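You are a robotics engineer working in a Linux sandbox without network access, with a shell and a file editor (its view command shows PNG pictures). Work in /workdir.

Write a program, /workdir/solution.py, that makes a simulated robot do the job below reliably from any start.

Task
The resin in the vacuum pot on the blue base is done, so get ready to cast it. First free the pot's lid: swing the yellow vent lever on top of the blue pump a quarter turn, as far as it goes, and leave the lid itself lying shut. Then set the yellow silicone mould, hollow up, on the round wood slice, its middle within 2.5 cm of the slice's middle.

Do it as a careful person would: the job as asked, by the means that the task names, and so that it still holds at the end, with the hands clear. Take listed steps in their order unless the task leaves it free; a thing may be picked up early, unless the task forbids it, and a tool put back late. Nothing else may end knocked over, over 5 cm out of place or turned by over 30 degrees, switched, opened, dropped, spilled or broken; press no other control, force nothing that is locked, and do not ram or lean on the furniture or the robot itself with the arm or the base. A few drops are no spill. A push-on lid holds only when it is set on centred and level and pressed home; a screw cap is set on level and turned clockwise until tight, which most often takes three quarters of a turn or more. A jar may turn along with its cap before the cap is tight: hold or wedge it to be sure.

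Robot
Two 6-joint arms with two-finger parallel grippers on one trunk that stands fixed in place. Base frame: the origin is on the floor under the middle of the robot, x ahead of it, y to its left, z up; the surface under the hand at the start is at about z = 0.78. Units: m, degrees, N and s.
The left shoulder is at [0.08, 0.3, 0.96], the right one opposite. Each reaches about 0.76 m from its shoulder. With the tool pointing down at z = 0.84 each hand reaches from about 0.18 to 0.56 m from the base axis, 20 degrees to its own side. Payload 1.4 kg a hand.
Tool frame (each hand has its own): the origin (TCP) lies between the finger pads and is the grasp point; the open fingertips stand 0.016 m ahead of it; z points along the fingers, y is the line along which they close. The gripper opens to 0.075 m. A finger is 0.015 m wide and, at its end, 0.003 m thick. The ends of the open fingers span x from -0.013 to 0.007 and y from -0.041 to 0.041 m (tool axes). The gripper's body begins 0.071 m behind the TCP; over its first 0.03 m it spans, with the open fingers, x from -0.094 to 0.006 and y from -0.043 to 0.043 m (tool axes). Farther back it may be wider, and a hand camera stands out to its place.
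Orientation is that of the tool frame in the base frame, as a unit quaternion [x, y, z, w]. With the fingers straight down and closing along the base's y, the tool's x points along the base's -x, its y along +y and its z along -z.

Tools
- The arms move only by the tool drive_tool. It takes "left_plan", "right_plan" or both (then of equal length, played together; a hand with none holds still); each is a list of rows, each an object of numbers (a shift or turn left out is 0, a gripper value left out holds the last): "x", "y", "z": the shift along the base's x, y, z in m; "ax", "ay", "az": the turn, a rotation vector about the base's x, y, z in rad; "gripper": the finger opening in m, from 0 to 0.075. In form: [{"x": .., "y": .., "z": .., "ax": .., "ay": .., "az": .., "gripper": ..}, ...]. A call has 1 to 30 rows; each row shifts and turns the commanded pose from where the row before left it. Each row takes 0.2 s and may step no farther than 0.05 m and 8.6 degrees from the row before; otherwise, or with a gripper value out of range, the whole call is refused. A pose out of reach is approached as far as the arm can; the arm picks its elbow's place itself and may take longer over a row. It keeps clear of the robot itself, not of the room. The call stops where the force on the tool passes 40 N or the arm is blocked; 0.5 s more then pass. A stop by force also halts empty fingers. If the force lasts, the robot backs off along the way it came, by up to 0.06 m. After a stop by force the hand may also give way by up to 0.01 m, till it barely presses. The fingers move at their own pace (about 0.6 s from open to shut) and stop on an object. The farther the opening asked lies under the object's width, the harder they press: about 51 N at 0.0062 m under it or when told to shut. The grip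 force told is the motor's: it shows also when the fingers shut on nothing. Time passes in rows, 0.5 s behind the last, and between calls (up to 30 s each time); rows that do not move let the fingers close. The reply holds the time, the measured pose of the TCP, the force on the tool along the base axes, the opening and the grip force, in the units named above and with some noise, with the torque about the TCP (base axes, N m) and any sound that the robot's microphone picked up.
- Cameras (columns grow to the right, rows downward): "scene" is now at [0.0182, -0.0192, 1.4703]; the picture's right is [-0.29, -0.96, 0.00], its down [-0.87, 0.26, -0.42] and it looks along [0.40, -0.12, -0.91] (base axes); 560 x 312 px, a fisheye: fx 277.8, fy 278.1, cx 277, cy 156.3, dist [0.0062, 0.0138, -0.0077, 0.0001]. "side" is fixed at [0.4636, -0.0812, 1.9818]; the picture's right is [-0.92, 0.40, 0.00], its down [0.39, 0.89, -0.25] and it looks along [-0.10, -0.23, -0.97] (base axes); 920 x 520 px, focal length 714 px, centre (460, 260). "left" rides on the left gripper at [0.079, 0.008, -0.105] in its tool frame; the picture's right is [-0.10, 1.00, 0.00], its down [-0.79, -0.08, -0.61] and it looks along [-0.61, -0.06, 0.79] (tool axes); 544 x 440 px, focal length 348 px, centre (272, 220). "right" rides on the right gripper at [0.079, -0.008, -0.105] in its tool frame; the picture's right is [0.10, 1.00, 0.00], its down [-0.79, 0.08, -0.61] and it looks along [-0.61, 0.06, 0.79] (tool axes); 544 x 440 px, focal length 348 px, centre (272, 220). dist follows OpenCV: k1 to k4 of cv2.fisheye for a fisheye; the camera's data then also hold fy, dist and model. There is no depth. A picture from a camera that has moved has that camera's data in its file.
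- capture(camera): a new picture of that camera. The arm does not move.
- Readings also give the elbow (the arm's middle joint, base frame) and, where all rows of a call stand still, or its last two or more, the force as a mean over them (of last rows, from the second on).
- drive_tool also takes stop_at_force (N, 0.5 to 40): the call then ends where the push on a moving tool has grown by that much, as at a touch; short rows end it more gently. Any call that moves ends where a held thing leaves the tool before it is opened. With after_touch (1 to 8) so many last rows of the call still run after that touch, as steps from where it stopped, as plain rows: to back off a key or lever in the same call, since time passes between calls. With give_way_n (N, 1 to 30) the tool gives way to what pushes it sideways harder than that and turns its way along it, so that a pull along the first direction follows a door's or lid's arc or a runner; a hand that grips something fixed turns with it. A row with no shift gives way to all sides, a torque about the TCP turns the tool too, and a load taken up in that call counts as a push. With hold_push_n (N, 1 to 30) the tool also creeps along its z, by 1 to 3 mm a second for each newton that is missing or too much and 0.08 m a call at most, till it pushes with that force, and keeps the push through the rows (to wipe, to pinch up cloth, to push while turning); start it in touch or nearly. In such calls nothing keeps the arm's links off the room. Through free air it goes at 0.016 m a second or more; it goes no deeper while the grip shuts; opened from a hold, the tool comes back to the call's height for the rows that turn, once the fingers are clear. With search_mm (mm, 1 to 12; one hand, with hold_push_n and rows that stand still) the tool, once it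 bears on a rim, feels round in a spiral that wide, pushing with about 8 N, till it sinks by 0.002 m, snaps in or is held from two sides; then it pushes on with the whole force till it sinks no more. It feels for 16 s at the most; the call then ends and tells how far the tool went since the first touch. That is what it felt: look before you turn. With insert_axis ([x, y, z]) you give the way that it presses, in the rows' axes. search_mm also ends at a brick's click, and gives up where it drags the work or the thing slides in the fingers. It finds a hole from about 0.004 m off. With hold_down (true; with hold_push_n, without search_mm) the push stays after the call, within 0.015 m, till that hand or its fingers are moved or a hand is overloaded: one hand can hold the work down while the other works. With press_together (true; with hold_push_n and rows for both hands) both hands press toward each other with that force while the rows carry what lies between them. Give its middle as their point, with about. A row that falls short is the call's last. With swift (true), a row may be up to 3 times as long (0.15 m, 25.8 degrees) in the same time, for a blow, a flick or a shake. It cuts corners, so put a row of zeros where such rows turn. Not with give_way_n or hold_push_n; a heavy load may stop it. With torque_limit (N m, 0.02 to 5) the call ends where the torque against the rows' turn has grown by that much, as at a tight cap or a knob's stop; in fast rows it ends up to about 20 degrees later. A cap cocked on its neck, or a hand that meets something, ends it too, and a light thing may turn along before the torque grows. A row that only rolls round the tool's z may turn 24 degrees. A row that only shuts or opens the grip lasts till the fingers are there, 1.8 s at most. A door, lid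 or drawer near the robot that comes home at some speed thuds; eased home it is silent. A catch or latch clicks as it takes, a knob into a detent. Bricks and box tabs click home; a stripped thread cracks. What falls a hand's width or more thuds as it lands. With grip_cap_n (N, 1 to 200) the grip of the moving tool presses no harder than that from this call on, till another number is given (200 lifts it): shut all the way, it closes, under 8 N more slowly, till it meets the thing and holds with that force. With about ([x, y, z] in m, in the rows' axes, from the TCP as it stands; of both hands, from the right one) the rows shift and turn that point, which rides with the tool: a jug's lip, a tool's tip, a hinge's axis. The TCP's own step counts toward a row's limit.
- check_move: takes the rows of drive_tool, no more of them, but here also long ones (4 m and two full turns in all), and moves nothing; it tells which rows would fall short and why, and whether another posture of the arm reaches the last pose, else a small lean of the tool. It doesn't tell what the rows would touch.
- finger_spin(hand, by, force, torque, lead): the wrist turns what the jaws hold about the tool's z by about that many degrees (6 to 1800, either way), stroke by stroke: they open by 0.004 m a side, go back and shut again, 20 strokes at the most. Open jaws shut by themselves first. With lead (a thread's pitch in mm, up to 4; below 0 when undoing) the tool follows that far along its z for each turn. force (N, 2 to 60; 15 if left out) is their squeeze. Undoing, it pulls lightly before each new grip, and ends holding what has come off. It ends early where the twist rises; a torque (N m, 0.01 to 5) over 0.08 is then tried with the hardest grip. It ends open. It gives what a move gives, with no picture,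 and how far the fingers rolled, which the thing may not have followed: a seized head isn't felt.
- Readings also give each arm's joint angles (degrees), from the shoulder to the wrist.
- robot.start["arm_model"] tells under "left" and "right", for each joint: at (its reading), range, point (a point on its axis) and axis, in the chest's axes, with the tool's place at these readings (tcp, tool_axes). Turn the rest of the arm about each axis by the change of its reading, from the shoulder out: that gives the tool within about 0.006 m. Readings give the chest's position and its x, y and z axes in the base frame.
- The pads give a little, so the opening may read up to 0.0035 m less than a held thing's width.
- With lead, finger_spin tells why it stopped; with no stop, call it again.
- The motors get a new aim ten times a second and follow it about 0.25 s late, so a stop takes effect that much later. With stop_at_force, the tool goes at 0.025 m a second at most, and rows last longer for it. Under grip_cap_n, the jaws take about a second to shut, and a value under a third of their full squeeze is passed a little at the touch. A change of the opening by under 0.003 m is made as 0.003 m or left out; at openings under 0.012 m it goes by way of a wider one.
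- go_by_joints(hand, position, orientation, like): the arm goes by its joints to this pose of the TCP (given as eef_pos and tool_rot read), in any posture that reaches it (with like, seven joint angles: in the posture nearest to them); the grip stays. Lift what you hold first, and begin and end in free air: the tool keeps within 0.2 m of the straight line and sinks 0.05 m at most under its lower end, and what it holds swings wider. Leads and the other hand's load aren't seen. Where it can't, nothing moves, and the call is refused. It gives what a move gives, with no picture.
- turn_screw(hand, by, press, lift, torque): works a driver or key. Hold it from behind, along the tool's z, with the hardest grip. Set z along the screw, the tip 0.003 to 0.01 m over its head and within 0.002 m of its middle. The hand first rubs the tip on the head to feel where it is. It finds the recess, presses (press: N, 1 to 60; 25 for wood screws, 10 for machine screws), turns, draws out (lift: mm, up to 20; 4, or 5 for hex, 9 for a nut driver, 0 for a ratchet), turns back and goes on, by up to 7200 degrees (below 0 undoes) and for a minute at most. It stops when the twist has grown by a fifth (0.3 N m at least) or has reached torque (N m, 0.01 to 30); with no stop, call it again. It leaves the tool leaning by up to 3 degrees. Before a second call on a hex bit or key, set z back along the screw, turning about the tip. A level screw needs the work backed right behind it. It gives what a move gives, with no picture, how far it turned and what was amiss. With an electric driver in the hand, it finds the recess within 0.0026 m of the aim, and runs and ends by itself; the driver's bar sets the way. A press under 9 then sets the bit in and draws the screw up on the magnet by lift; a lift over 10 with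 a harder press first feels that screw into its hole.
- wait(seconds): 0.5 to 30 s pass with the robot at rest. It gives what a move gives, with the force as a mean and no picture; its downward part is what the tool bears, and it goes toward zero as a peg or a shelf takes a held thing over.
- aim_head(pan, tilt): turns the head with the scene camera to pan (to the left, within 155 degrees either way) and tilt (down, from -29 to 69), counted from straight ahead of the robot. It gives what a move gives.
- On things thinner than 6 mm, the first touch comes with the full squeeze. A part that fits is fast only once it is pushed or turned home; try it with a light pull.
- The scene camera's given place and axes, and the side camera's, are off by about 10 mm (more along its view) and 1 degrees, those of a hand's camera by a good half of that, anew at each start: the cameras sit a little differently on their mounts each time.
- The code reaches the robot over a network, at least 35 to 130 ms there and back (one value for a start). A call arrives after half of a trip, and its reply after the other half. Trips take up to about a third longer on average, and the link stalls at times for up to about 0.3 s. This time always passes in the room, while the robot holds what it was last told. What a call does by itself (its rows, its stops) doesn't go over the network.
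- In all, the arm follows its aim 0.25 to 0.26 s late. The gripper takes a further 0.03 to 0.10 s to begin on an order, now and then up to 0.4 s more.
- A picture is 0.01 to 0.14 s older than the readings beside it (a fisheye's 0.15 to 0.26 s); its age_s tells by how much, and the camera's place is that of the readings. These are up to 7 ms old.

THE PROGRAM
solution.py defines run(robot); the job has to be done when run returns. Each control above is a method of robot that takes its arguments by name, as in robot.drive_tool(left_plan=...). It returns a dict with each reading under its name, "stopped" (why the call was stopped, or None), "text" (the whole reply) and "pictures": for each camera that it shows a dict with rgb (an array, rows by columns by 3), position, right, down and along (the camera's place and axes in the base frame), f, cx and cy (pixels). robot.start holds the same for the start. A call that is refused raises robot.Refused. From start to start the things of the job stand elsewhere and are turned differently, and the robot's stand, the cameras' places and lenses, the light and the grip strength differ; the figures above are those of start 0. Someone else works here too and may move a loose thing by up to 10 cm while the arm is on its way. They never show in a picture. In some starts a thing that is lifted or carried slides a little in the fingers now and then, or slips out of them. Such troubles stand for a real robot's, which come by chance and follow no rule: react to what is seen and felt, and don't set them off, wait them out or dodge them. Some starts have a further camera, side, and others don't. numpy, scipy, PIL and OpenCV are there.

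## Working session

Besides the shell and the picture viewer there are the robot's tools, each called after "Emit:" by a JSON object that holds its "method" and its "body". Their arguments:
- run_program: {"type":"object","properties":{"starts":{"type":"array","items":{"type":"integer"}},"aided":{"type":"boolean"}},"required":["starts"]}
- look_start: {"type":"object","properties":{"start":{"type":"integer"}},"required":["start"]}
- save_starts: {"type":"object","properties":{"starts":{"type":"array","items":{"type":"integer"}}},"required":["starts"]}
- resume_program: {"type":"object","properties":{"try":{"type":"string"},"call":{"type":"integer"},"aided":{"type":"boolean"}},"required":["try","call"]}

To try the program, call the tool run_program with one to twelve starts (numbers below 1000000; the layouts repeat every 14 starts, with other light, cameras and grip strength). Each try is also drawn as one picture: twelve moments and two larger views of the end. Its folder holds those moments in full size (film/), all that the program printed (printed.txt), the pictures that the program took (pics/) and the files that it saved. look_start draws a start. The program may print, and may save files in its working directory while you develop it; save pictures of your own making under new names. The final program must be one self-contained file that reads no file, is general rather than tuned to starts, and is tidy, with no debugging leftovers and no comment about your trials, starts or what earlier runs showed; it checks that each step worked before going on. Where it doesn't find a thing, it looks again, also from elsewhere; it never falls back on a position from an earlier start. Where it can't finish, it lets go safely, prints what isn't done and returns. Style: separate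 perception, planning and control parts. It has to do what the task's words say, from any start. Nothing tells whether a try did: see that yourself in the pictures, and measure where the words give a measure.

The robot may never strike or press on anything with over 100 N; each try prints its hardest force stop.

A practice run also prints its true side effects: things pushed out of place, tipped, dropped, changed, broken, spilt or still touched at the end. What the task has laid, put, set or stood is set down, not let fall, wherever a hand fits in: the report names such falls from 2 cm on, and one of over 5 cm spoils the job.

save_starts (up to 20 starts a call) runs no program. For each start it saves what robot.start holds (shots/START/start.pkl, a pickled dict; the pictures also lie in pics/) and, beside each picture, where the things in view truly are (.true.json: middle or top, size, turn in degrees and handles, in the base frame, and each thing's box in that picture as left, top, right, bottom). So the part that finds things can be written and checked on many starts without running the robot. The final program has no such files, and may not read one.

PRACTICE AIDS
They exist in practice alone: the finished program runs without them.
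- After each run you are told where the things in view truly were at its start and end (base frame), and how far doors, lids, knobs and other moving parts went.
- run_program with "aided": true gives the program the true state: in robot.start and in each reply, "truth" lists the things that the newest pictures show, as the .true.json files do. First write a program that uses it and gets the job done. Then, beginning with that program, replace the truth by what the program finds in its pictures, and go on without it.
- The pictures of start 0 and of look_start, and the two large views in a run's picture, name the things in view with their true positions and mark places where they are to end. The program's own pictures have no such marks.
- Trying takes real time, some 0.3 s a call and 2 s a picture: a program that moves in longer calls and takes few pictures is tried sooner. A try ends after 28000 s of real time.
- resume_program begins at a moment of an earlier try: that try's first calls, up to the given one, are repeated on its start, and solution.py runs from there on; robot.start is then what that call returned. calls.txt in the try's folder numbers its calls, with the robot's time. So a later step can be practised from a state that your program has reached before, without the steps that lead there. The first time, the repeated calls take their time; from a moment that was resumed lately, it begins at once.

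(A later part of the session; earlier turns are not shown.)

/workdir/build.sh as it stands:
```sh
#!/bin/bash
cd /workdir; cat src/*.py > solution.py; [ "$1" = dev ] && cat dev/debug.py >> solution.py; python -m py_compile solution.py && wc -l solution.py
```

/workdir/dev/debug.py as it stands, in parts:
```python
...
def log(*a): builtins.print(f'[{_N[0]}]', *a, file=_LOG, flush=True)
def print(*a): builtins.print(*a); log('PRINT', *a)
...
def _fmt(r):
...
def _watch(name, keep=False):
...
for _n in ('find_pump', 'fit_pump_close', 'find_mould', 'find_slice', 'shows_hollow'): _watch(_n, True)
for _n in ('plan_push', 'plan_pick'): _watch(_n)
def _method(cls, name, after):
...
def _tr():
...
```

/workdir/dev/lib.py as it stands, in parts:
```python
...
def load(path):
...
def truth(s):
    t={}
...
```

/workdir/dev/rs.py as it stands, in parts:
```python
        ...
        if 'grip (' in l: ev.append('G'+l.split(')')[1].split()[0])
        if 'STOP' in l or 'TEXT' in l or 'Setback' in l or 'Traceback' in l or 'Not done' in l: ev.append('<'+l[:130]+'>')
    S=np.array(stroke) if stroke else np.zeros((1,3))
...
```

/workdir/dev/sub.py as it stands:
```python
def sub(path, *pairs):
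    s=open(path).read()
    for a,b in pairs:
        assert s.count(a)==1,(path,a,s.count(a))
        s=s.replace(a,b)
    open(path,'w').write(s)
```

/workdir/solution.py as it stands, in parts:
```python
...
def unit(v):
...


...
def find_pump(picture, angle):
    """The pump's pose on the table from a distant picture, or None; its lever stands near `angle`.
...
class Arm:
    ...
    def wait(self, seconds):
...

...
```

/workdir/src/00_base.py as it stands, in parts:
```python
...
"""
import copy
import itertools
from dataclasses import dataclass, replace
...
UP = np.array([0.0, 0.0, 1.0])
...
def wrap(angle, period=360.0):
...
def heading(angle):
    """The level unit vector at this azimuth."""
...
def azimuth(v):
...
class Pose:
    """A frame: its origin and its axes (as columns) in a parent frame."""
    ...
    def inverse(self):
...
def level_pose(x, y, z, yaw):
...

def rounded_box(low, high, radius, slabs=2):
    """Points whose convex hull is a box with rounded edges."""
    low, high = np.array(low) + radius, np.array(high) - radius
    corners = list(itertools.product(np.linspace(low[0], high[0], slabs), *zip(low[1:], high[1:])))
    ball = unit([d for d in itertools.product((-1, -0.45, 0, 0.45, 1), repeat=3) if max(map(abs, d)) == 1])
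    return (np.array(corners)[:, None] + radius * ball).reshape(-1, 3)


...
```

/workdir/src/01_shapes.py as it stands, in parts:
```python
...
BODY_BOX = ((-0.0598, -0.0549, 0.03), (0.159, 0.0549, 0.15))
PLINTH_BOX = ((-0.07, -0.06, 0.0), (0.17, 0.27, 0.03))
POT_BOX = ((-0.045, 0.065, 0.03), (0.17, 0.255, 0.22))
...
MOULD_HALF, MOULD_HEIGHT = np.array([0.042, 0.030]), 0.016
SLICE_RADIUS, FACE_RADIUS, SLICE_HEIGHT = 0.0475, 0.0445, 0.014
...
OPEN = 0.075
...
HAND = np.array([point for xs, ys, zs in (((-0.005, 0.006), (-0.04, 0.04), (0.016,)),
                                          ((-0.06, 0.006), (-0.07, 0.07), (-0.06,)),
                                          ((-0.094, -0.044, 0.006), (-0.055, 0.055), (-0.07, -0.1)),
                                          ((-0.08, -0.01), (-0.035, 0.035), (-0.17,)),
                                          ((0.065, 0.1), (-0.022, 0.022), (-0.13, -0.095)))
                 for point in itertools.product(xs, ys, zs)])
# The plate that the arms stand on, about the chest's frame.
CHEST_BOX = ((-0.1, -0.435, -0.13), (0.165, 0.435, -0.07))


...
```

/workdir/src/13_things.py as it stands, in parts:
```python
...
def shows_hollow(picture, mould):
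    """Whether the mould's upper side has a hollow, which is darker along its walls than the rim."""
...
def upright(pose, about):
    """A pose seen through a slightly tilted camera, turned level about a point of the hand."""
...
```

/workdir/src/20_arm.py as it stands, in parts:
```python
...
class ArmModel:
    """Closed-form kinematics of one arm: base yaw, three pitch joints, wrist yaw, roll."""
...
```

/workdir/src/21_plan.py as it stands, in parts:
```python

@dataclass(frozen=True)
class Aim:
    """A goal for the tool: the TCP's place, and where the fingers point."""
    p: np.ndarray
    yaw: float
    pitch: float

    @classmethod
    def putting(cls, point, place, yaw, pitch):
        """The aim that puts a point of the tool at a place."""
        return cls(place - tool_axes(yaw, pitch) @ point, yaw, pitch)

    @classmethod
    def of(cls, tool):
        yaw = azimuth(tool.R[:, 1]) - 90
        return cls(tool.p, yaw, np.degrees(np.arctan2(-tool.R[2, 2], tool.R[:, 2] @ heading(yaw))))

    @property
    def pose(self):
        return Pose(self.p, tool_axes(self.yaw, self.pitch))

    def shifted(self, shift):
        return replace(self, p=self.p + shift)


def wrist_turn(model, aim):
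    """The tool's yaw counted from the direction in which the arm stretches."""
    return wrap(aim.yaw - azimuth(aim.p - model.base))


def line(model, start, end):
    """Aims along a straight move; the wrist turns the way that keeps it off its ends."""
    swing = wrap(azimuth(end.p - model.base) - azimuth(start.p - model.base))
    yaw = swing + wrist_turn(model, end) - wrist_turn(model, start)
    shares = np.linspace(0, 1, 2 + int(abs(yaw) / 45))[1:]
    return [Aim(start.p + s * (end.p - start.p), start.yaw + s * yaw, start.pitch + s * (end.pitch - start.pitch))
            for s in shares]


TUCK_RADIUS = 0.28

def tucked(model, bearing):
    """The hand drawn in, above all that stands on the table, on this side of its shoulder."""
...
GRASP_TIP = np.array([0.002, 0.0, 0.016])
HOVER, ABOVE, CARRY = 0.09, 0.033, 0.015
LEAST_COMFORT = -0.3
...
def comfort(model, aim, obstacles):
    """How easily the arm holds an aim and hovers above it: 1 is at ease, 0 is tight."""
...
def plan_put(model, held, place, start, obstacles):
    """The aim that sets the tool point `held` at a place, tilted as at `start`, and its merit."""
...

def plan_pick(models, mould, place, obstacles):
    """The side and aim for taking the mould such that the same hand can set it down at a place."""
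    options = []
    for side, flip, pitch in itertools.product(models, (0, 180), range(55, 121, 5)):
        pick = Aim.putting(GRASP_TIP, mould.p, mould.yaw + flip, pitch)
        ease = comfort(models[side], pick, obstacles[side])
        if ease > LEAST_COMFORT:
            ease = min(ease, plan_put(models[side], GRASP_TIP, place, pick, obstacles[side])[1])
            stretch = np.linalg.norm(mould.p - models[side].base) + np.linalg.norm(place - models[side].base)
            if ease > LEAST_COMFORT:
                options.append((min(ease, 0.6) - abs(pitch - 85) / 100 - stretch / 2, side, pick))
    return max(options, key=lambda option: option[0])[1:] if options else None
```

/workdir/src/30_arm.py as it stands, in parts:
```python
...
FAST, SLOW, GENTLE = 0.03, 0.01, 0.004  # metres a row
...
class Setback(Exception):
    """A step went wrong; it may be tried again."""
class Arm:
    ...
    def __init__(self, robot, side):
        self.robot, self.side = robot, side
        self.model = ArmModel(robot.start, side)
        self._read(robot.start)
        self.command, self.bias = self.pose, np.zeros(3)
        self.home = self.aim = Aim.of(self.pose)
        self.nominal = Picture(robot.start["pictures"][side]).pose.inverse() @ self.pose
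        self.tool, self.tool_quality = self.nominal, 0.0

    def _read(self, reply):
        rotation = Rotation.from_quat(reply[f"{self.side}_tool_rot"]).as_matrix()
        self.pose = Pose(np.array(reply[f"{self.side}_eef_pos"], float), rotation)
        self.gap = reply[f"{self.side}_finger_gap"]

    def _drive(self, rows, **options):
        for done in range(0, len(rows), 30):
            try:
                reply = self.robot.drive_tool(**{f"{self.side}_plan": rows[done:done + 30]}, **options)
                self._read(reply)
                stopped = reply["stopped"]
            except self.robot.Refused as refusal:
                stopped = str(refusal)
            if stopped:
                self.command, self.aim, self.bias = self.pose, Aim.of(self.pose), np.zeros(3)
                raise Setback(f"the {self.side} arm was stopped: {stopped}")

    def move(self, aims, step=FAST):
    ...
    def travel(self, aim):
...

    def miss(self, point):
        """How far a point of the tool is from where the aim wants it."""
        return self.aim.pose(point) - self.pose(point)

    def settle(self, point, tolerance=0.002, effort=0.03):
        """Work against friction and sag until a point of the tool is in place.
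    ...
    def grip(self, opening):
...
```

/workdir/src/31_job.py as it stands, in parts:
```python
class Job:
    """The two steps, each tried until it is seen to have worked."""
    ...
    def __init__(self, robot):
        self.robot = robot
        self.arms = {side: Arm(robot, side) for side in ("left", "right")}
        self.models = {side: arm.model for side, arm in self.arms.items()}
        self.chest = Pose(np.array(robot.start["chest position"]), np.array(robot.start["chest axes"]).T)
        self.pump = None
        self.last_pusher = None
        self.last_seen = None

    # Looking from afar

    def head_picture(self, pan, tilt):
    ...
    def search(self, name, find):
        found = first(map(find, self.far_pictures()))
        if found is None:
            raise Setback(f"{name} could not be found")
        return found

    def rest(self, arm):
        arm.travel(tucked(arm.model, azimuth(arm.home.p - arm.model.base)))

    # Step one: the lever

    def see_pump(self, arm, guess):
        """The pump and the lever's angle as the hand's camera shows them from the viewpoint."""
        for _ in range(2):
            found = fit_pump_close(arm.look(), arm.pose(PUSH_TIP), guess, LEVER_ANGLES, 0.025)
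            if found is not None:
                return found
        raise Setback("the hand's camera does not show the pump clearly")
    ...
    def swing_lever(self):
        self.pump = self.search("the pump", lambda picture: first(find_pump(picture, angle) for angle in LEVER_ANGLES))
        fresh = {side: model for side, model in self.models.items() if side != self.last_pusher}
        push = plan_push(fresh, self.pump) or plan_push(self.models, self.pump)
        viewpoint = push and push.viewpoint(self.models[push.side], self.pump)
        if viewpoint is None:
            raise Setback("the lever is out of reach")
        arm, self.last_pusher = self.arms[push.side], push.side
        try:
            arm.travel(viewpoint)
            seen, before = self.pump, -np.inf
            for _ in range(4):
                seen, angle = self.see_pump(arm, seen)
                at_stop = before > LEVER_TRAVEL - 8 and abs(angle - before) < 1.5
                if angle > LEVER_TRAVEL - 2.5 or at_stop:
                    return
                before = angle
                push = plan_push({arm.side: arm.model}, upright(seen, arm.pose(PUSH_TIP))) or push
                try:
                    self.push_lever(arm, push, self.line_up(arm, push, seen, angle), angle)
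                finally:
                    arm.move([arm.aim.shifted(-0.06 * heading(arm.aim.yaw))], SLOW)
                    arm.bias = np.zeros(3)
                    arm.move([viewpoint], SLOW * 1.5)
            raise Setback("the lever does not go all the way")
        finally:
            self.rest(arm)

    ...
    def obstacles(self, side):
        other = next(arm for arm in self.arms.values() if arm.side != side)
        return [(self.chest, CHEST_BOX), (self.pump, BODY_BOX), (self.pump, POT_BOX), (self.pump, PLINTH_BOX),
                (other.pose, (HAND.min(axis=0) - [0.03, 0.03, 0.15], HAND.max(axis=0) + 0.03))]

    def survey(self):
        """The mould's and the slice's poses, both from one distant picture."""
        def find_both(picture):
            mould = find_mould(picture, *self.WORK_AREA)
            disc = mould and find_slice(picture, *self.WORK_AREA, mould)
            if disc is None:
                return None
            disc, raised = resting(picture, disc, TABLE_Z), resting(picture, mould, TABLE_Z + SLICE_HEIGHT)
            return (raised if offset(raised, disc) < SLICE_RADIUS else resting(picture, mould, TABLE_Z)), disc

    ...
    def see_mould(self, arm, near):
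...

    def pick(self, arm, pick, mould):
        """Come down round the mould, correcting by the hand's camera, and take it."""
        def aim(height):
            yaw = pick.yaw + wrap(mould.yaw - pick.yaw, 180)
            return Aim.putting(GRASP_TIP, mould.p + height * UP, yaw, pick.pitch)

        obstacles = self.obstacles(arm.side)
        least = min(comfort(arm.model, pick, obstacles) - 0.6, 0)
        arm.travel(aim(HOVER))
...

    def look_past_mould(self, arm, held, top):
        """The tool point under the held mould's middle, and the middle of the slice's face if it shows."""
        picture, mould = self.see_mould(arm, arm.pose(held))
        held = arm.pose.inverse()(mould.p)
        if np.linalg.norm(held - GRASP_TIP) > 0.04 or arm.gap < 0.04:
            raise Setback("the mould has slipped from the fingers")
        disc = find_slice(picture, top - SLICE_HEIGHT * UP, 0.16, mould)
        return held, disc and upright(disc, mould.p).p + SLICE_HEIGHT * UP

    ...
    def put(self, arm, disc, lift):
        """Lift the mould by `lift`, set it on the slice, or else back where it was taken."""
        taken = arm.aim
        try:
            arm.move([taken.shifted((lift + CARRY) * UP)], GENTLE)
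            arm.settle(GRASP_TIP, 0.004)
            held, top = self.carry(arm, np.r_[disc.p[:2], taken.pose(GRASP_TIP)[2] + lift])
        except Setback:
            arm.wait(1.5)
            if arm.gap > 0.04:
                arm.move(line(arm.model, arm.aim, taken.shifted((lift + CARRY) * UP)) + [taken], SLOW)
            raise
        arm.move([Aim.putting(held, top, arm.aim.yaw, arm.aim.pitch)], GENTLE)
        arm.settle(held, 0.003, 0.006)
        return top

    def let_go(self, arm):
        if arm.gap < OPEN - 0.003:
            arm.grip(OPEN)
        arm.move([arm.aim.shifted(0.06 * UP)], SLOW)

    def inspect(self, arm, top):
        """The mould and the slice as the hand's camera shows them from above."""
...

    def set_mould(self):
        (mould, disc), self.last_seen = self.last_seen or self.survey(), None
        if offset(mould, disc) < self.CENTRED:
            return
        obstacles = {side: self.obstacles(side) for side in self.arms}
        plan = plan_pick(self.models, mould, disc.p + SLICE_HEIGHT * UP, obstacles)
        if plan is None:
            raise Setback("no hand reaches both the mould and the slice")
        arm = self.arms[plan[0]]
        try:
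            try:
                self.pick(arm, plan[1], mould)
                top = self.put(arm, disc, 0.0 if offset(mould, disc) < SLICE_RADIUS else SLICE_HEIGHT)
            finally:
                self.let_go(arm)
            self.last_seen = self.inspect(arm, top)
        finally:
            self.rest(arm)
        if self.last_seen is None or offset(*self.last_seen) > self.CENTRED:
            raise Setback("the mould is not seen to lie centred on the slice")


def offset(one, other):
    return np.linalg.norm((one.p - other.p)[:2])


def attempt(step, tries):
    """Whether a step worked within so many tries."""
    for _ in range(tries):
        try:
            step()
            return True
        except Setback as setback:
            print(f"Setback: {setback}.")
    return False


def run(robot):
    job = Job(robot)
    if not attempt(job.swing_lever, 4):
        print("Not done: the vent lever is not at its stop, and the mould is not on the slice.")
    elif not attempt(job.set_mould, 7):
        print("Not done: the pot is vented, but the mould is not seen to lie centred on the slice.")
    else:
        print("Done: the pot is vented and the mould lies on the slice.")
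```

View /workdir/dev/m0.png

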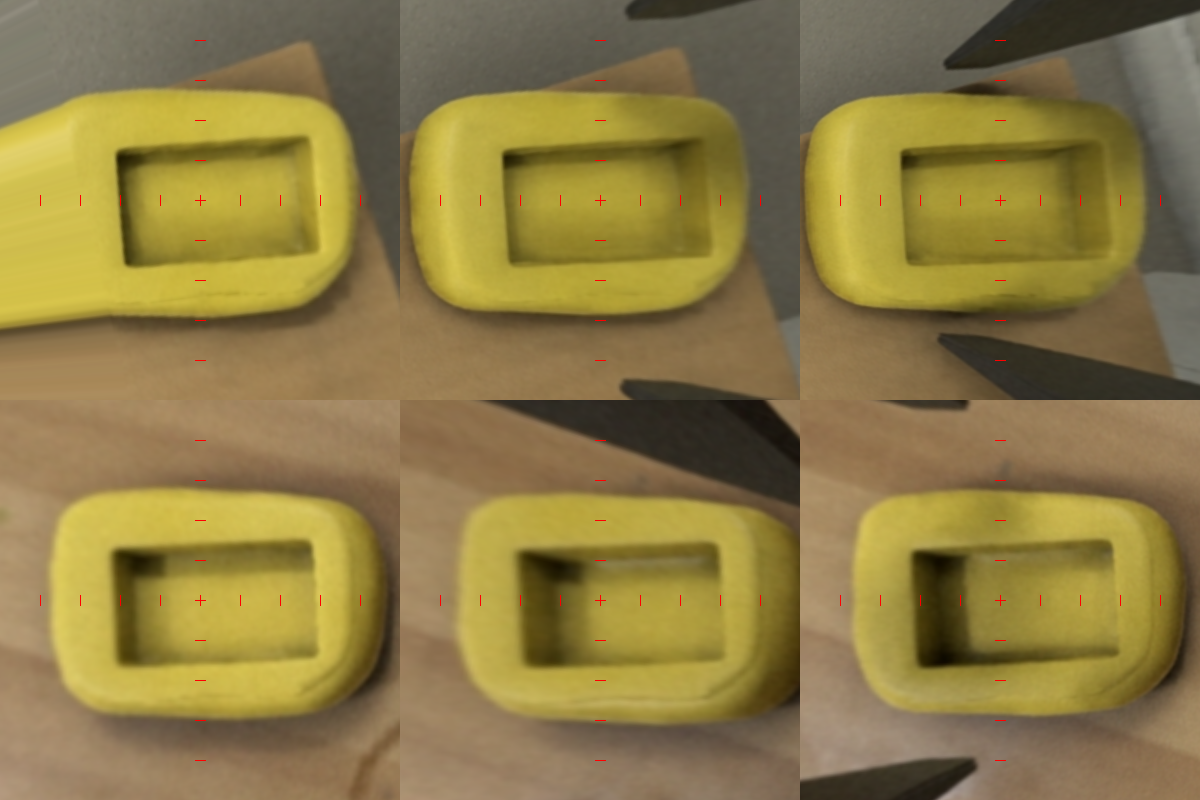

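```bash
cd /workdir && python - <<'E'
import re,glob,numpy as np
for f in sorted(glob.glob('runs/01[3-9]_*/log.txt')):
    L=open(f).read().split('\n'); on=False; zs=[]; pk=None; base=None; sl=[]
    for l in L:
        m=re.search(r'plan_pick (\w+) ; Aim \[(.*)\] (\d+) (\d+)',l)
        if m: pk=m.groups()
        m=re.search(r'find_mould \[(.*?)\]',l)
        if m and not on: base=float(m[1].split()[2])
        if 'grip (0.0,' in l: on=True
        if 'grip (0.075' in l: break
        m=re.search(r'look \w+ tip \[(.*?)\].*mould \[(.*?)\] \S+ tilt (\d+)',l)
        if m and on: zs.append((round(float(m[2].split(',')[2])*1000-802),int(m[3]),round(float(m[1].split()[2])-base-14)))
    print(f.split('/')[1],pk,'(true clearance, tilt, by readings)',zs)
E
```

```text
013_start11 ('right', ' 242.9 -189.   793.7', '59', '115') (true clearance, tilt, by readings) [(16, 1, 15), (18, 1, 17), (16, 1, 14)]
013_start12 ('left', '321.6 146.6 796.1', '68', '85') (true clearance, tilt, by readings) [(16, 1, 16), (16, 2, 16)]
013_start13 ('right', '471.8 -30.3 796. ', '6', '75') (true clearance, tilt, by readings) [(15, 2, 14), (14, 2, 13)]
013_start15 ('left', '389.9 189.6 796.1', '311', '85') (true clearance, tilt, by readings) [(15, 2, 16), (19, 1, 20)]
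013_start2 ('right', '302.8 -11.1 796.1', '25', '85') (true clearance, tilt, by readings) [(15, 2, 15), (17, 1, 16)]
013_start3 ('left', '225.2  76.  794.4', '335', '110') (true clearance, tilt, by readings) [(16, 0, 16), (16, 1, 16), (16, 1, 15)]
013_start4 ('left', '330.3 128.8 796. ', '346', '75') (true clearance, tilt, by readings) [(17, 1, 18)]
013_start5 ('left', '333.9  16.7 796.1', '287', '85') (true clearance, tilt, by readings) [(16, 2, 16), (18, 2, 18)]
013_start6 ('left', '286.4 118.  795.8', '9', '95') (true clearance, tilt, by readings) [(13, 2, 17), (11, 2, 15)]
013_start7 ('right', ' 257.5 -148.   794.9', '322', '105') (true clearance, tilt, by readings) [(15, 2, 16), (13, 3, 14), (17, 2, 18), (17, 3, 17)]
013_start8 ('left', '387.8 178.7 794.9', '334', '60') (true clearance, tilt, by readings) [(15, 2, 18), (15, 3, 18)]
013_start9 ('right', '290.4  32.2 796.1', '39', '85') (true clearance, tilt, by readings) [(15, 1, 12)]
014_start15 ('left', '389.9 190.1 796.1', '310', '85') (true clearance, tilt, by readings) [(15, 2, 16), (19, 1, 20)]
014_start4 ('left', '330.  128.9 796. ', '345', '75') (true clearance, tilt, by readings) [(14, 1, 16)]
015_start12 ('left', '321.9 146.9 796.1', '69', '85') (true clearance, tilt, by readings) [(16, 1, 17), (15, 1, 16)]
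015_start16 ('right', '300.6  -3.9 796.1', '27', '85') (true clearance, tilt, by readings) [(18, 2, 17), (18, 2, 17)]
015_start17 ('left', '247.5  77.1 794.4', '336', '110') (true clearance, tilt, by readings) [(17, 1, 16), (18, 2, 17)]
015_start18 ('left', '349.4 117.8 795.7', '345', '70') (true clearance, tilt, by readings) [(16, 1, 18), (17, 2, 19)]
015_start22 ('left', '343.4 179.5 795.7', '334', '70') (true clearance, tilt, by readings) [(14, 1, 17), (20, 1, 23)]
015_start25 ('right', ' 239.6 -188.6  792.9', '63', '120') (true clearance, tilt, by readings) [(15, 3, 15), (16, 3, 17), (13, 4, 13)]
015_start26 ('left', '295.5 155.5 796.1', '69', '85') (true clearance, tilt, by readings) [(17, 0, 16), (16, 0, 15)]
015_start29 ('left', '389.  157.7 796.1', '313', '85') (true clearance, tilt, by readings) [(14, 4, 16), (20, 4, 22)]
016_start26 ('left', '240.3 213.  792.9', '67', '120') (true clearance, tilt, by readings) [(11, 2, 16), (16, 2, 21)]
016_start32 ('left', '335.8 128.2 796. ', '346', '75') (true clearance, tilt, by readings) [(15, 1, 15)]
016_start40 ('left', '313.5 161.7 796.1', '70', '85') (true clearance, tilt, by readings) [(17, 1, 16), (12, 2, 12)]
016_start43 ('left', '396.8 163.8 796.1', '321', '85') (true clearance, tilt, by readings) [(15, 1, 16), (18, 1, 19)]
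017_start12 ('left', '321.6 146.6 796.1', '68', '85') (true clearance, tilt, by readings) [(13, 1, 13), (12, 2, 12)]
017_start3 ('left', '225.1  76.1 794.4', '335', '110') (true clearance, tilt, by readings) [(17, 1, 17), (17, 1, 16)]
018_start12 ('left', '321.6 146.6 796.1', '68', '85') (true clearance, tilt, by readings) [(14, 2, 14), (15, 2, 15)]
018_start4 ('left', '330.1 128.8 796. ', '346', '75') (true clearance, tilt, by readings) [(14, 1, 17)]
019_start44 ('right', '312.7 -14.3 796.1', '28', '85') (true clearance, tilt, by readings) [(13, 2, 14), (15, 2, 17)]
019_start45 ('left', '230.3  76.5 794.4', '337', '110') (true clearance, tilt, by readings) [(19, 1, 17), (17, 1, 15)]
019_start46 ('left', '327.9 115.5 796. ', '344', '75') (true clearance, tilt, by readings) [(16, 1, 17), (16, 1, 16)]
019_start47 ('left', '325.1  29.  796.1', '288', '85') (true clearance, tilt, by readings) [(18, 1, 16), (16, 1, 14), (21, 1, 19)]
019_start48 ('left', '264.4 127.3 794.9', '9', '105') (true clearance, tilt, by readings) [(8, 2, 12), (18, 3, 24)]
019_start49 ('right', ' 245.1 -153.1  794.4', '322', '110') (true clearance, tilt, by readings) [(15, 3, 16), (16, 3, 16)]
019_start50 ('left', '362.7 170.8 795.7', '334', '70') (true clearance, tilt, by readings) [(13, 1, 15), (15, 3, 18)]
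019_start51 ('right', '306.5  28.8 796.1', '40', '85') (true clearance, tilt, by readings) [(18, 1, 15), (16, 1, 13)]
019_start52 ('left', '228.4 271.7 793.7', '317', '115') (true clearance, tilt, by readings) [(1, 5, 10), (3, 5, 14), (8, 6, 21)]
019_start53 ('right', ' 261.  -173.5  796. ', '61', '90') (true clearance, tilt, by readings) []
019_start54 ('left', '310.  156.5 796.1', '68', '85') (true clearance, tilt, by readings) [(16, 1, 16), (12, 1, 11)]
019_start55 ('right', '473.5 -29.8 796. ', '5', '75') (true clearance, tilt, by readings) [(19, 2, 17), (17, 2, 15)]
```

```bash
cd /workdir && cp -r src dev/src_v1 && cat > /tmp/e.py <<'E'
import sys; sys.path.insert(0,'dev')
from sub import sub
sub('src/01_shapes.py',
("""# The plate that the arms stand on, about the chest's frame.
CHEST_BOX = ((-0.1, -0.435, -0.13), (0.165, 0.435, -0.07))
""","""# The plate that the arms stand on and their shoulders, in the chest's frame.
TRUNK_BOXES = (((-0.1, -0.435, -0.13), (0.165, 0.435, -0.07)),
               ((0.03, 0.25, -0.07), (0.13, 0.35, 0.04)), ((0.03, -0.35, -0.07), (0.13, -0.25, 0.04)))
"""))
sub('src/00_base.py',
("""def rounded_box(""",'''def offset(one, other):
    """The level distance between two frames."""
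    return np.linalg.norm((one.p - other.p)[:2])


def rounded_box('''))
s=open('src/21_plan.py').read()
i=s.index('def plan_pick(')
s=s[:i]+'''@dataclass(frozen=True)
class Stance:
    """How a hand stands over the mould: about at this yaw, turned by `twist` against the mould."""
    side: str
    yaw: float
    pitch: float
    twist: float = 0.0

    def aim(self, mould, height=0.0):
        yaw = self.yaw + wrap(mould.yaw + self.twist - self.yaw, 180)
        return Aim.putting(GRASP_TIP, mould.p + height * UP, yaw, self.pitch)


def lies_on(mould, disc):
    return offset(mould, disc) < FACE_RADIUS - 0.004


def gap_to_slice(mould, disc, half):
    """The room between the slice and a rectangle of these half-lengths about the mould's middle."""
    return np.linalg.norm(np.maximum(np.abs(mould.inverse()(disc.p)[:2]) - half, 0)) - SLICE_RADIUS


def leans_on(mould, disc):
    return not lies_on(mould, disc) and gap_to_slice(mould, disc, MOULD_HALF - 0.015) < 0.009


def plan_pick(models, mould, disc, obstacles):
    """The stance for taking the mould such that the same hand can set it on the slice, or None."""
    fingers_fit = lies_on(mould, disc) or gap_to_slice(mould, disc, [0.01, OPEN / 2]) > 0.006
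    if leans_on(mould, disc) or not fingers_fit:
        return None
    options, place = [], disc.p + SLICE_HEIGHT * UP
    for side, flip, pitch in itertools.product(models, (0, 180), range(55, 121, 5)):
        stance = Stance(side, mould.yaw + flip, pitch)
        ease = comfort(models[side], stance.aim(mould), obstacles[side])
        if ease > LEAST_COMFORT:
            ease = min(ease, plan_put(models[side], GRASP_TIP, place, stance.aim(mould), obstacles[side])[1])
            stretch = np.linalg.norm(mould.p - models[side].base) + np.linalg.norm(place - models[side].base)
            if ease > LEAST_COMFORT:
                options.append((min(ease, 0.6) - abs(pitch - 85) / 100 - stretch / 2, stance))
    return max(options, key=lambda option: option[0])[1] if options else None


def plan_drag(models, mould, disc, obstacles):
    """The stance and shift for drawing the mould to the nearest spot near the slice where it can be taken, or None."""
    def merit(stance, spot):
        ease = min(comfort(models[stance.side], stance.aim(end), obstacles[stance.side]) for end in (mould, spot))
        return min(ease, 0.6) - abs(stance.pitch - 85) / 100

    stances = [Stance(side, mould.yaw + twist, pitch, twist)
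               for side, twist, pitch in itertools.product(models, range(0, 360, 30), range(65, 116, 10))]
    for swing in (0, 15, -15, 30, -30, 45, -45, 60, -60):
        spot = Pose(disc.p + 0.11 * heading(azimuth(mould.p - disc.p) + swing), mould.R)
        if offset(spot, mould) > 0.02 and plan_pick(models, spot, disc, obstacles):
            stance = max(stances, key=lambda stance, spot=spot: merit(stance, spot))
            if merit(stance, spot) > LEAST_COMFORT:
                return stance, (spot.p - mould.p) * [1, 1, 0] - leans_on(mould, disc) * SLICE_HEIGHT / 2 * UP
    return None
'''
s=s.replace("HOVER, ABOVE, CARRY = 0.09, 0.033, 0.015","HOVER, ABOVE, CARRY, IN_HOLLOW = 0.09, 0.033, 0.018, 0.008")
open('src/21_plan.py','w').write(s)

sub('src/30_arm.py',
("""        self.command, self.bias = self.pose, np.zeros(3)
        self.home""","""        self.command, self.bias, self.interrupted = self.pose, np.zeros(3), False
        self.home"""),
("""        self.gap = reply[f"{self.side}_finger_gap"]
""","""        self.gap, self.joints = reply[f"{self.side}_finger_gap"], list(reply[f"{self.side}_joint angles"])
"""),
("""                stopped = reply["stopped"]
""","""                stopped = reply["stopped"] or "out of reach" in reply["text"] and "the pose is out of its reach"
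"""),
("""np.zeros(3)
                raise Setback""","""np.zeros(3)
                self.interrupted = True
                raise Setback"""),
("""    def miss(self, point):""",'''    def rest(self):
        """Draw the hand in; after an interrupted move, give the robot its commanded pose anew."""
        self.travel(tucked(self.model, azimuth(self.home.p - self.model.base)))
        if self.interrupted:
            self.interrupted = False
            with contextlib.suppress(self.robot.Refused):
                self._read(self.robot.go_by_joints(
                    hand=self.side, position=self.command.p.tolist(),
                    orientation=Rotation.from_matrix(self.command.R).as_quat().tolist(), like=self.joints))

    def miss(self, point):'''))
sub('src/00_base.py',("import copy\n","import contextlib\nimport copy\n"))

s=open('src/31_job.py').read()
a=s.index('    def rest(self, arm):'); b=s.index('    # Step one')
s=s[:a]+s[b:]
s=s.replace('self.rest(arm)','arm.rest()')
s=s.replace("""        self.last_seen = None

""","""        self.last_seen = None
        self.failed_picks = 0

""")
s=s.replace("""        return [(self.chest, CHEST_BOX), (self.pump, BODY_BOX), (self.pump, POT_BOX), (self.pump, PLINTH_BOX),
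                (other.pose, (HAND.min(axis=0) - [0.03, 0.03, 0.15], HAND.max(axis=0) + 0.03))]
""","""        return ([(self.chest, box) for box in TRUNK_BOXES]
                + [(self.pump, box) for box in (BODY_BOX, POT_BOX, PLINTH_BOX)]
                + [(other.pose, (HAND.min(axis=0) - [0.03, 0.03, 0.15], HAND.max(axis=0) + 0.03))])
""")
s=s.replace("(raised if offset(raised, disc) < SLICE_RADIUS else","(raised if lies_on(raised, disc) else")
a=s.index('    def pick(self'); b=s.index('    def look_past_mould')
s=s[:a]+'''    def over_mould(self, arm, stance, mould, slack):
        """Whether the fingers stand over the mould's middle, to within `slack` across it."""
        along, across, _ = np.abs(mould.inverse()(arm.pose(GRASP_TIP)))
        return along < 0.01 and across < slack and abs(wrap(stance.aim(mould).yaw - arm.aim.yaw)) < 10

    def hover(self, arm, stance, mould, disc):
        """Bring the open fingers to just above the mould, correcting by the hand's camera; returns its pose."""
        obstacles = self.obstacles(arm.side)
        least = np.clip(comfort(arm.model, stance.aim(mould), obstacles) - 0.6, LEAST_COMFORT - 0.1, 0)
        for looks in range(6):
            picture, seen = self.see_mould(arm, mould.p)
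            mould = upright(seen, arm.pose(GRASP_TIP))
            if looks == 0 and not shows_hollow(picture, seen):
                raise Setback("the mould does not lie hollow up")
            if comfort(arm.model, stance.aim(mould), obstacles) < least:
                self.last_seen = mould, disc
                raise Setback("the mould lies where the hand must stand differently")
            if looks > 0 and self.over_mould(arm, stance, mould, 0.004):
                return mould
            arm.move([stance.aim(mould, ABOVE)], SLOW)
            arm.settle(GRASP_TIP)
        raise Setback("the fingers do not get over the mould")

    def pick(self, arm, stance, mould, disc):
        """Come down round the mould until the fingertips touch what it lies on, and take it."""
        for _ in range(3):
            mould = self.hover(arm, stance, mould, disc)
            for most_above in (0.005, 0.009):
                arm.move([stance.aim(mould)], GENTLE)
                arm.settle(GRASP_TIP, np.array([0.006, 0.006, 0.002]), 0.008)
                mould = upright(self.see_mould(arm, mould.p)[1], arm.pose(GRASP_TIP))
                if not self.over_mould(arm, stance, mould, 0.006):
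                    break
                if (arm.pose(GRASP_TIP) - mould.p)[2] < most_above:
                    arm.grip(0.0)
                    if not 0.04 < arm.gap < 0.068:
                        raise Setback("the fingers did not take the mould")
                    return
            arm.lift(0.06)
        raise Setback("the fingers do not get round the mould")

    def drag(self, stance, mould, disc, shift):
        """Draw the mould over the table by a shift, with the shut fingers in its hollow."""
        arm = self.arms[stance.side]
        try:
            arm.travel(stance.aim(mould, HOVER))
            mould = self.hover(arm, stance, mould, disc)
            arm.grip(0.0)
            arm.move([stance.aim(mould, IN_HOLLOW)], GENTLE)
            arm.settle(GRASP_TIP, 0.003, 0.006)
            arm.move([arm.aim.shifted(shift + 0.012 * heading(azimuth(shift)))], GENTLE)
            arm.move([arm.aim.shifted(-0.008 * heading(azimuth(shift)))], GENTLE)
        finally:
            arm.lift(0.06)
            arm.grip(OPEN)
            arm.rest()

'''+s[b:]
s=s.replace("""            arm.move([taken.shifted((lift + CARRY) * UP)], GENTLE)
            arm.settle(GRASP_TIP, 0.004)
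""","""            arm.move([taken.shifted((lift + CARRY) * UP)], GENTLE)
            arm.settle(GRASP_TIP, 0.004)
            if arm.miss(GRASP_TIP)[2] > CARRY / 2:
                raise Setback("the hand does not lift the mould high enough")
""")
s=s.replace("""        arm.move([arm.aim.shifted(0.06 * UP)], SLOW)

    def inspect""","""        arm.lift(0.06)

    def inspect""")
a=s.index('    def set_mould(self'); b=s.index('def attempt(')
s=s[:a]+'''    def transfer(self, stance, mould, disc):
        """Take the mould, set it on the slice and look at the two."""
        arm = self.arms[stance.side]
        try:
            arm.travel(stance.aim(mould, HOVER))
            try:
                self.failed_picks += 1
                self.pick(arm, stance, mould, disc)
                self.failed_picks = 0
                top = self.put(arm, disc, 0.0 if lies_on(mould, disc) else SLICE_HEIGHT)
            finally:
                self.let_go(arm)
            self.last_seen = self.inspect(arm, top)
        finally:
            arm.rest()

    def set_mould(self):
        (mould, disc), self.last_seen = self.last_seen or self.survey(), None
        if offset(mould, disc) < self.CENTRED:
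            return
        obstacles = {side: self.obstacles(side) for side in self.arms}
        stance = plan_pick(self.models, mould, disc, obstacles)
        hemmed_in = stance is None or self.failed_picks >= 2
        drag = hemmed_in and not lies_on(mould, disc) and plan_drag(self.models, mould, disc, obstacles)
        if drag:
            self.failed_picks = 0
            self.drag(drag[0], mould, disc, drag[1])
            raise Setback("the mould first had to be drawn to where a hand can take it")
        if stance is None:
            raise Setback("no hand reaches both the mould and the slice")
        self.transfer(stance, mould, disc)
        if self.last_seen is None or offset(*self.last_seen) > self.CENTRED:
            raise Setback("the mould is not seen to lie centred on the slice")


'''+s[b:]
s=s.replace("attempt(job.set_mould, 7)","attempt(job.set_mould, 9)")
open('src/31_job.py','w').write(s)
sub('src/30_arm.py',("    def rest(self):",'''    def lift(self, height):
        self.bias = np.zeros(3)
        self.move([self.aim.shifted(height * UP)], SLOW)

    def rest(self):'''))
sub('dev/debug.py',("for _n in ('plan_push', 'plan_pick'): _watch(_n)","""for _n in ('plan_push', 'plan_drag'): _watch(_n)
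_transfer = Job.transfer
def _tf(s, stance, mould, disc): log('plan_pick', stance.side, ';', _fmt(stance.aim(mould)), f'comfort {comfort(s.models[stance.side], stance.aim(mould), s.obstacles(stance.side)):.2f}'); return _transfer(s, stance, mould, disc)
Job.transfer = _tf"""))
E
python /tmp/e.py && ./build.sh dev && cat > dev/t_plan3.py <<'E'
from lib import *
rng=np.random.default_rng(0)
for s in range(14):
    d=pickle.load(open(f'shots/{s}/start.pkl','rb')); T=truth(s)
    M={k:ArmModel(d,k) for k in ('left','right')}; t=time.time()
    ob=[(level_pose(0,0,.96,0),b) for b in TRUNK_BOXES]+[(T['pump'],b) for b in (BODY_BOX,POT_BOX,PLINTH_BOX)]; O=dict(left=ob,right=ob)
    st=plan_pick(M,T['mould'],T['slice'],O); res=[]
    print(s,T['mould'].p[:2],T['slice'].p[:2],st,round(comfort(M[st.side],st.aim(T['mould']),ob),2),f'{time.time()-t:.1f}s')
    for k in range(8):
        m=T['mould'].shifted(0.09*heading(45*k))
        if m.p[0]<0.19 or offset(m,T['slice'])<0.085: res.append('-'); continue
        st=plan_pick(M,m,T['slice'],O)
        if st: res.append(f'{comfort(M[st.side],st.aim(m),ob):.1f}')
        else:
            dr=plan_drag(M,m,T['slice'],O); res.append(f'DRAG{m.p[:2]}'+(f'{dr[1]}' if dr else 'NONE'))
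    print('    mould moved',*res); res=[]
    for k in range(8):
        w=T['slice'].shifted(0.09*heading(45*k))
        if w.p[0]<0.2 or offset(w,T['mould'])<0.095: res.append('-'); continue
        st=plan_pick(M,T['mould'],w,O)
        if st: res.append(f'{plan_put(M[st.side],GRASP_TIP,w.p+.014*UP,st.aim(T["mould"]),ob)[1]:.1f}')
        else:
            dr=plan_drag(M,T['mould'],w,O); res.append(f'DRAG{w.p[:2]}'+(f'{dr[1]}' if dr else 'NONE'))
    print('    slice moved',*res)
E
time python dev/t_plan3.py
```

```text
1360 solution.py
0 [ 0.374 -0.099] [ 0.39  -0.237] Stance(side='right', yaw=np.float64(29.999999999999996), pitch=85, twist=0.0) 1.0 0.5s
    mould moved 0.6 0.9 1.0 1.0 0.8 1.0 - 1.0
    slice moved 1.0 1.0 - - 1.0 1.0 1.0 1.0
1 [0.381 0.172] [0.294 0.327] Stance(side='left', yaw=np.float64(-46.0), pitch=85, twist=0.0) 1.0 0.2s
    mould moved 1.0 1.0 1.0 1.0 0.9 1.0 1.0 1.0
    slice moved 1.0 1.0 1.0 0.7 -0.1 0.5 1.0 -
2 [ 0.299 -0.016] [ 0.363 -0.168] Stance(side='right', yaw=np.float64(31.0), pitch=85, twist=0.0) 0.69 0.6s
    mould moved 0.9 0.9 0.7 0.2 0.3 0.5 DRAG[ 0.299 -0.106][-0.015  0.015  0.   ] DRAG[ 0.363 -0.08 ][-0.     0.022  0.   ]
    slice moved 1.0 1.0 - - 0.9 1.0 1.0 1.0
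3 [0.23  0.075] [0.247 0.209] Stance(side='left', yaw=np.float64(340.0), pitch=110, twist=0.0) 0.62 0.3s
    mould moved 0.7 - - - - - 0.4 0.9
    slice moved 0.9 0.9 0.9 - - - - 0.9
4 [0.333 0.123] [0.527 0.14 ] Stance(side='left', yaw=np.float64(348.0), pitch=75, twist=0.0) 0.81 0.4s
    mould moved 1.0 1.0 0.8 0.8 0.8 0.7 0.8 1.0
    slice moved 0.3 0.2 1.0 1.0 1.0 0.8 0.3 0.4
5 [0.323 0.018] [0.393 0.15 ] Stance(side='left', yaw=np.float64(-71.0), pitch=85, twist=0.0) 1.0 0.6s
    mould moved 0.7 - - 0.6 -0.0 0.6 0.6 0.6
    slice moved 0.7 1.0 1.0 1.0 1.0 - - 0.6
6 [0.261 0.126] [0.391 0.081] Stance(side='left', yaw=np.float64(12.000000000000028), pitch=105, twist=0.0) 0.84 0.2s
    mould moved - 1.0 0.8 0.3 - 0.3 0.8 -
    slice moved 0.8 0.9 0.9 - - 0.9 0.9 0.8
7 [ 0.255 -0.141] [ 0.42  -0.194] Stance(side='right', yaw=np.float64(-34.00000000000001), pitch=105, twist=0.0) 0.74 0.2s
    mould moved 1.0 1.0 0.7 -0.3 - -0.3 0.7 1.0
    slice moved 0.9 0.9 0.9 1.0 - 1.0 0.9 0.9
8 [0.362 0.184] [0.548 0.14 ] Stance(side='left', yaw=np.float64(-21.0), pitch=70, twist=0.0) 1.0 0.2s
    mould moved 1.0 1.0 1.0 0.7 0.7 0.7 1.0 1.0
    slice moved 0.4 0.7 0.6 0.8 0.9 0.8 0.9 0.5
9 [0.288 0.034] [ 0.4   -0.156] Stance(side='right', yaw=np.float64(42.99999999999997), pitch=85, twist=0.0) 0.65 0.6s
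    mould moved 0.8 0.7 0.4 -0.1 -0.2 0.4 0.7 1.0
    slice moved 0.6 0.6 1.0 1.0 1.0 1.0 1.0 1.0
10 [0.231 0.275] [0.394 0.23 ] Stance(side='left', yaw=np.float64(-47.0), pitch=110, twist=0.0) 0.67 0.2s
    mould moved DRAG[0.321 0.275][-0.021  0.013 -0.007] 1.0 0.7 - - - 0.7 1.0
    slice moved 0.9 0.9 0.9 1.0 - 0.9 0.9 0.9
11 [ 0.235 -0.183] [ 0.359 -0.261] Stance(side='right', yaw=np.float64(62.000000000000014), pitch=120, twist=0.0) 0.48 0.2s
    mould moved DRAG[ 0.325 -0.183][-0.01   0.023  0.   ] 1.0 0.3 - - - 0.5 -
    slice moved 0.9 0.9 0.9 - - 1.0 1.0 0.9
12 [0.302 0.163] [0.415 0.19 ] Stance(side='left', yaw=np.float64(-108.00000000000001), pitch=85, twist=0.0) 1.0 0.6s
    mould moved - - 1.0 0.2 DRAG[0.212 0.163][0.094 0.012 0.   ] 0.2 1.0 1.0
    slice moved 0.6 1.0 1.0 1.0 - - 1.0 0.6
13 [ 0.475 -0.044] [ 0.356 -0.121] Stance(side='right', yaw=np.float64(8.999999999999972), pitch=75, twist=0.0) 0.76 0.2s
    mould moved 0.6 0.7 0.9 0.6 - - 0.7 0.7
    slice moved - - 1.0 0.9 0.6 0.9 1.0 1.0
real	1m11.808s
user	1m9.782s
sys	0m0.118s
```

```bash
cd /workdir && cat > dev/fault.py <<'E'

# ---- development fault injection ----
_rng = np.random.default_rng(); _F = dict(done=False)
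def _skip(s): s.pump = s.search("the pump", lambda picture: find_pump(picture, 0))
Job.swing_lever = _skip
if MODE == 'any': MODE = str(_rng.choice(['slice', 'mould']))
if MODE == 'drop':
    _carry = Job.carry
    def _c(s, arm, top):
        if not _F['done']:
            _F['done'] = True
            held, top = _carry(s, arm, top); d = _rng.uniform(*RANGE)
            back = unit((_F['from'] - top) * [1, 1, 0])
            arm.move([arm.aim.shifted(d * back)], SLOW); arm.settle(held)
            arm.grip(0.066); arm.wait(1); log('FAULT drop', round(d * 1000), _tr()); arm.grip(0.0)
        return _carry(s, arm, top)
    Job.carry = _c
    _put = Job.put
    def _p(s, arm, disc, lift): _F['from'] = arm.pose.p; return _put(s, arm, disc, lift)
    Job.put = _p
else:
    _survey = Job.survey
    def _s(s):
        mould, disc = _survey(s)
        while not _F['done']:
            shift = _rng.uniform(0.06, 0.1) * heading(_rng.uniform(0, 360))
            m, d = (mould.shifted(shift), disc) if MODE == 'mould' else (mould, disc.shifted(shift))
            if offset(m, d) > 0.1 and min(m.p[0], d.p[0]) > 0.22:
                _F['done'] = True; log('FAULT', MODE, shift * 1000); return m, d
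        return mould, disc
    Job.survey = _s
E
cat > fb.sh <<'E'
#!/bin/bash
cd /workdir; ./build.sh dev; echo "MODE, RANGE = '$1', (${2:-0.04}, ${3:-0.09})" >> solution.py; cat dev/fault.py >> solution.py
E
chmod +x fb.sh; ./fb.sh drop 0.04 0.09
python - <<'E'
import sys; sys.path.insert(0,'dev')
from sub import sub
sub('dev/rs.py',("if 'STOP' in l or","if 'plan_drag' in l: ev.append('DRAG'+('-' if 'None' in l else l.split(';')[-1]))\n        if 'FAULT' in l or ' END ' in l: ev.append('<'+l[:130]+'>')\n        if 'STOP' in l or"))
E
```

```text
1360 solution.py
```

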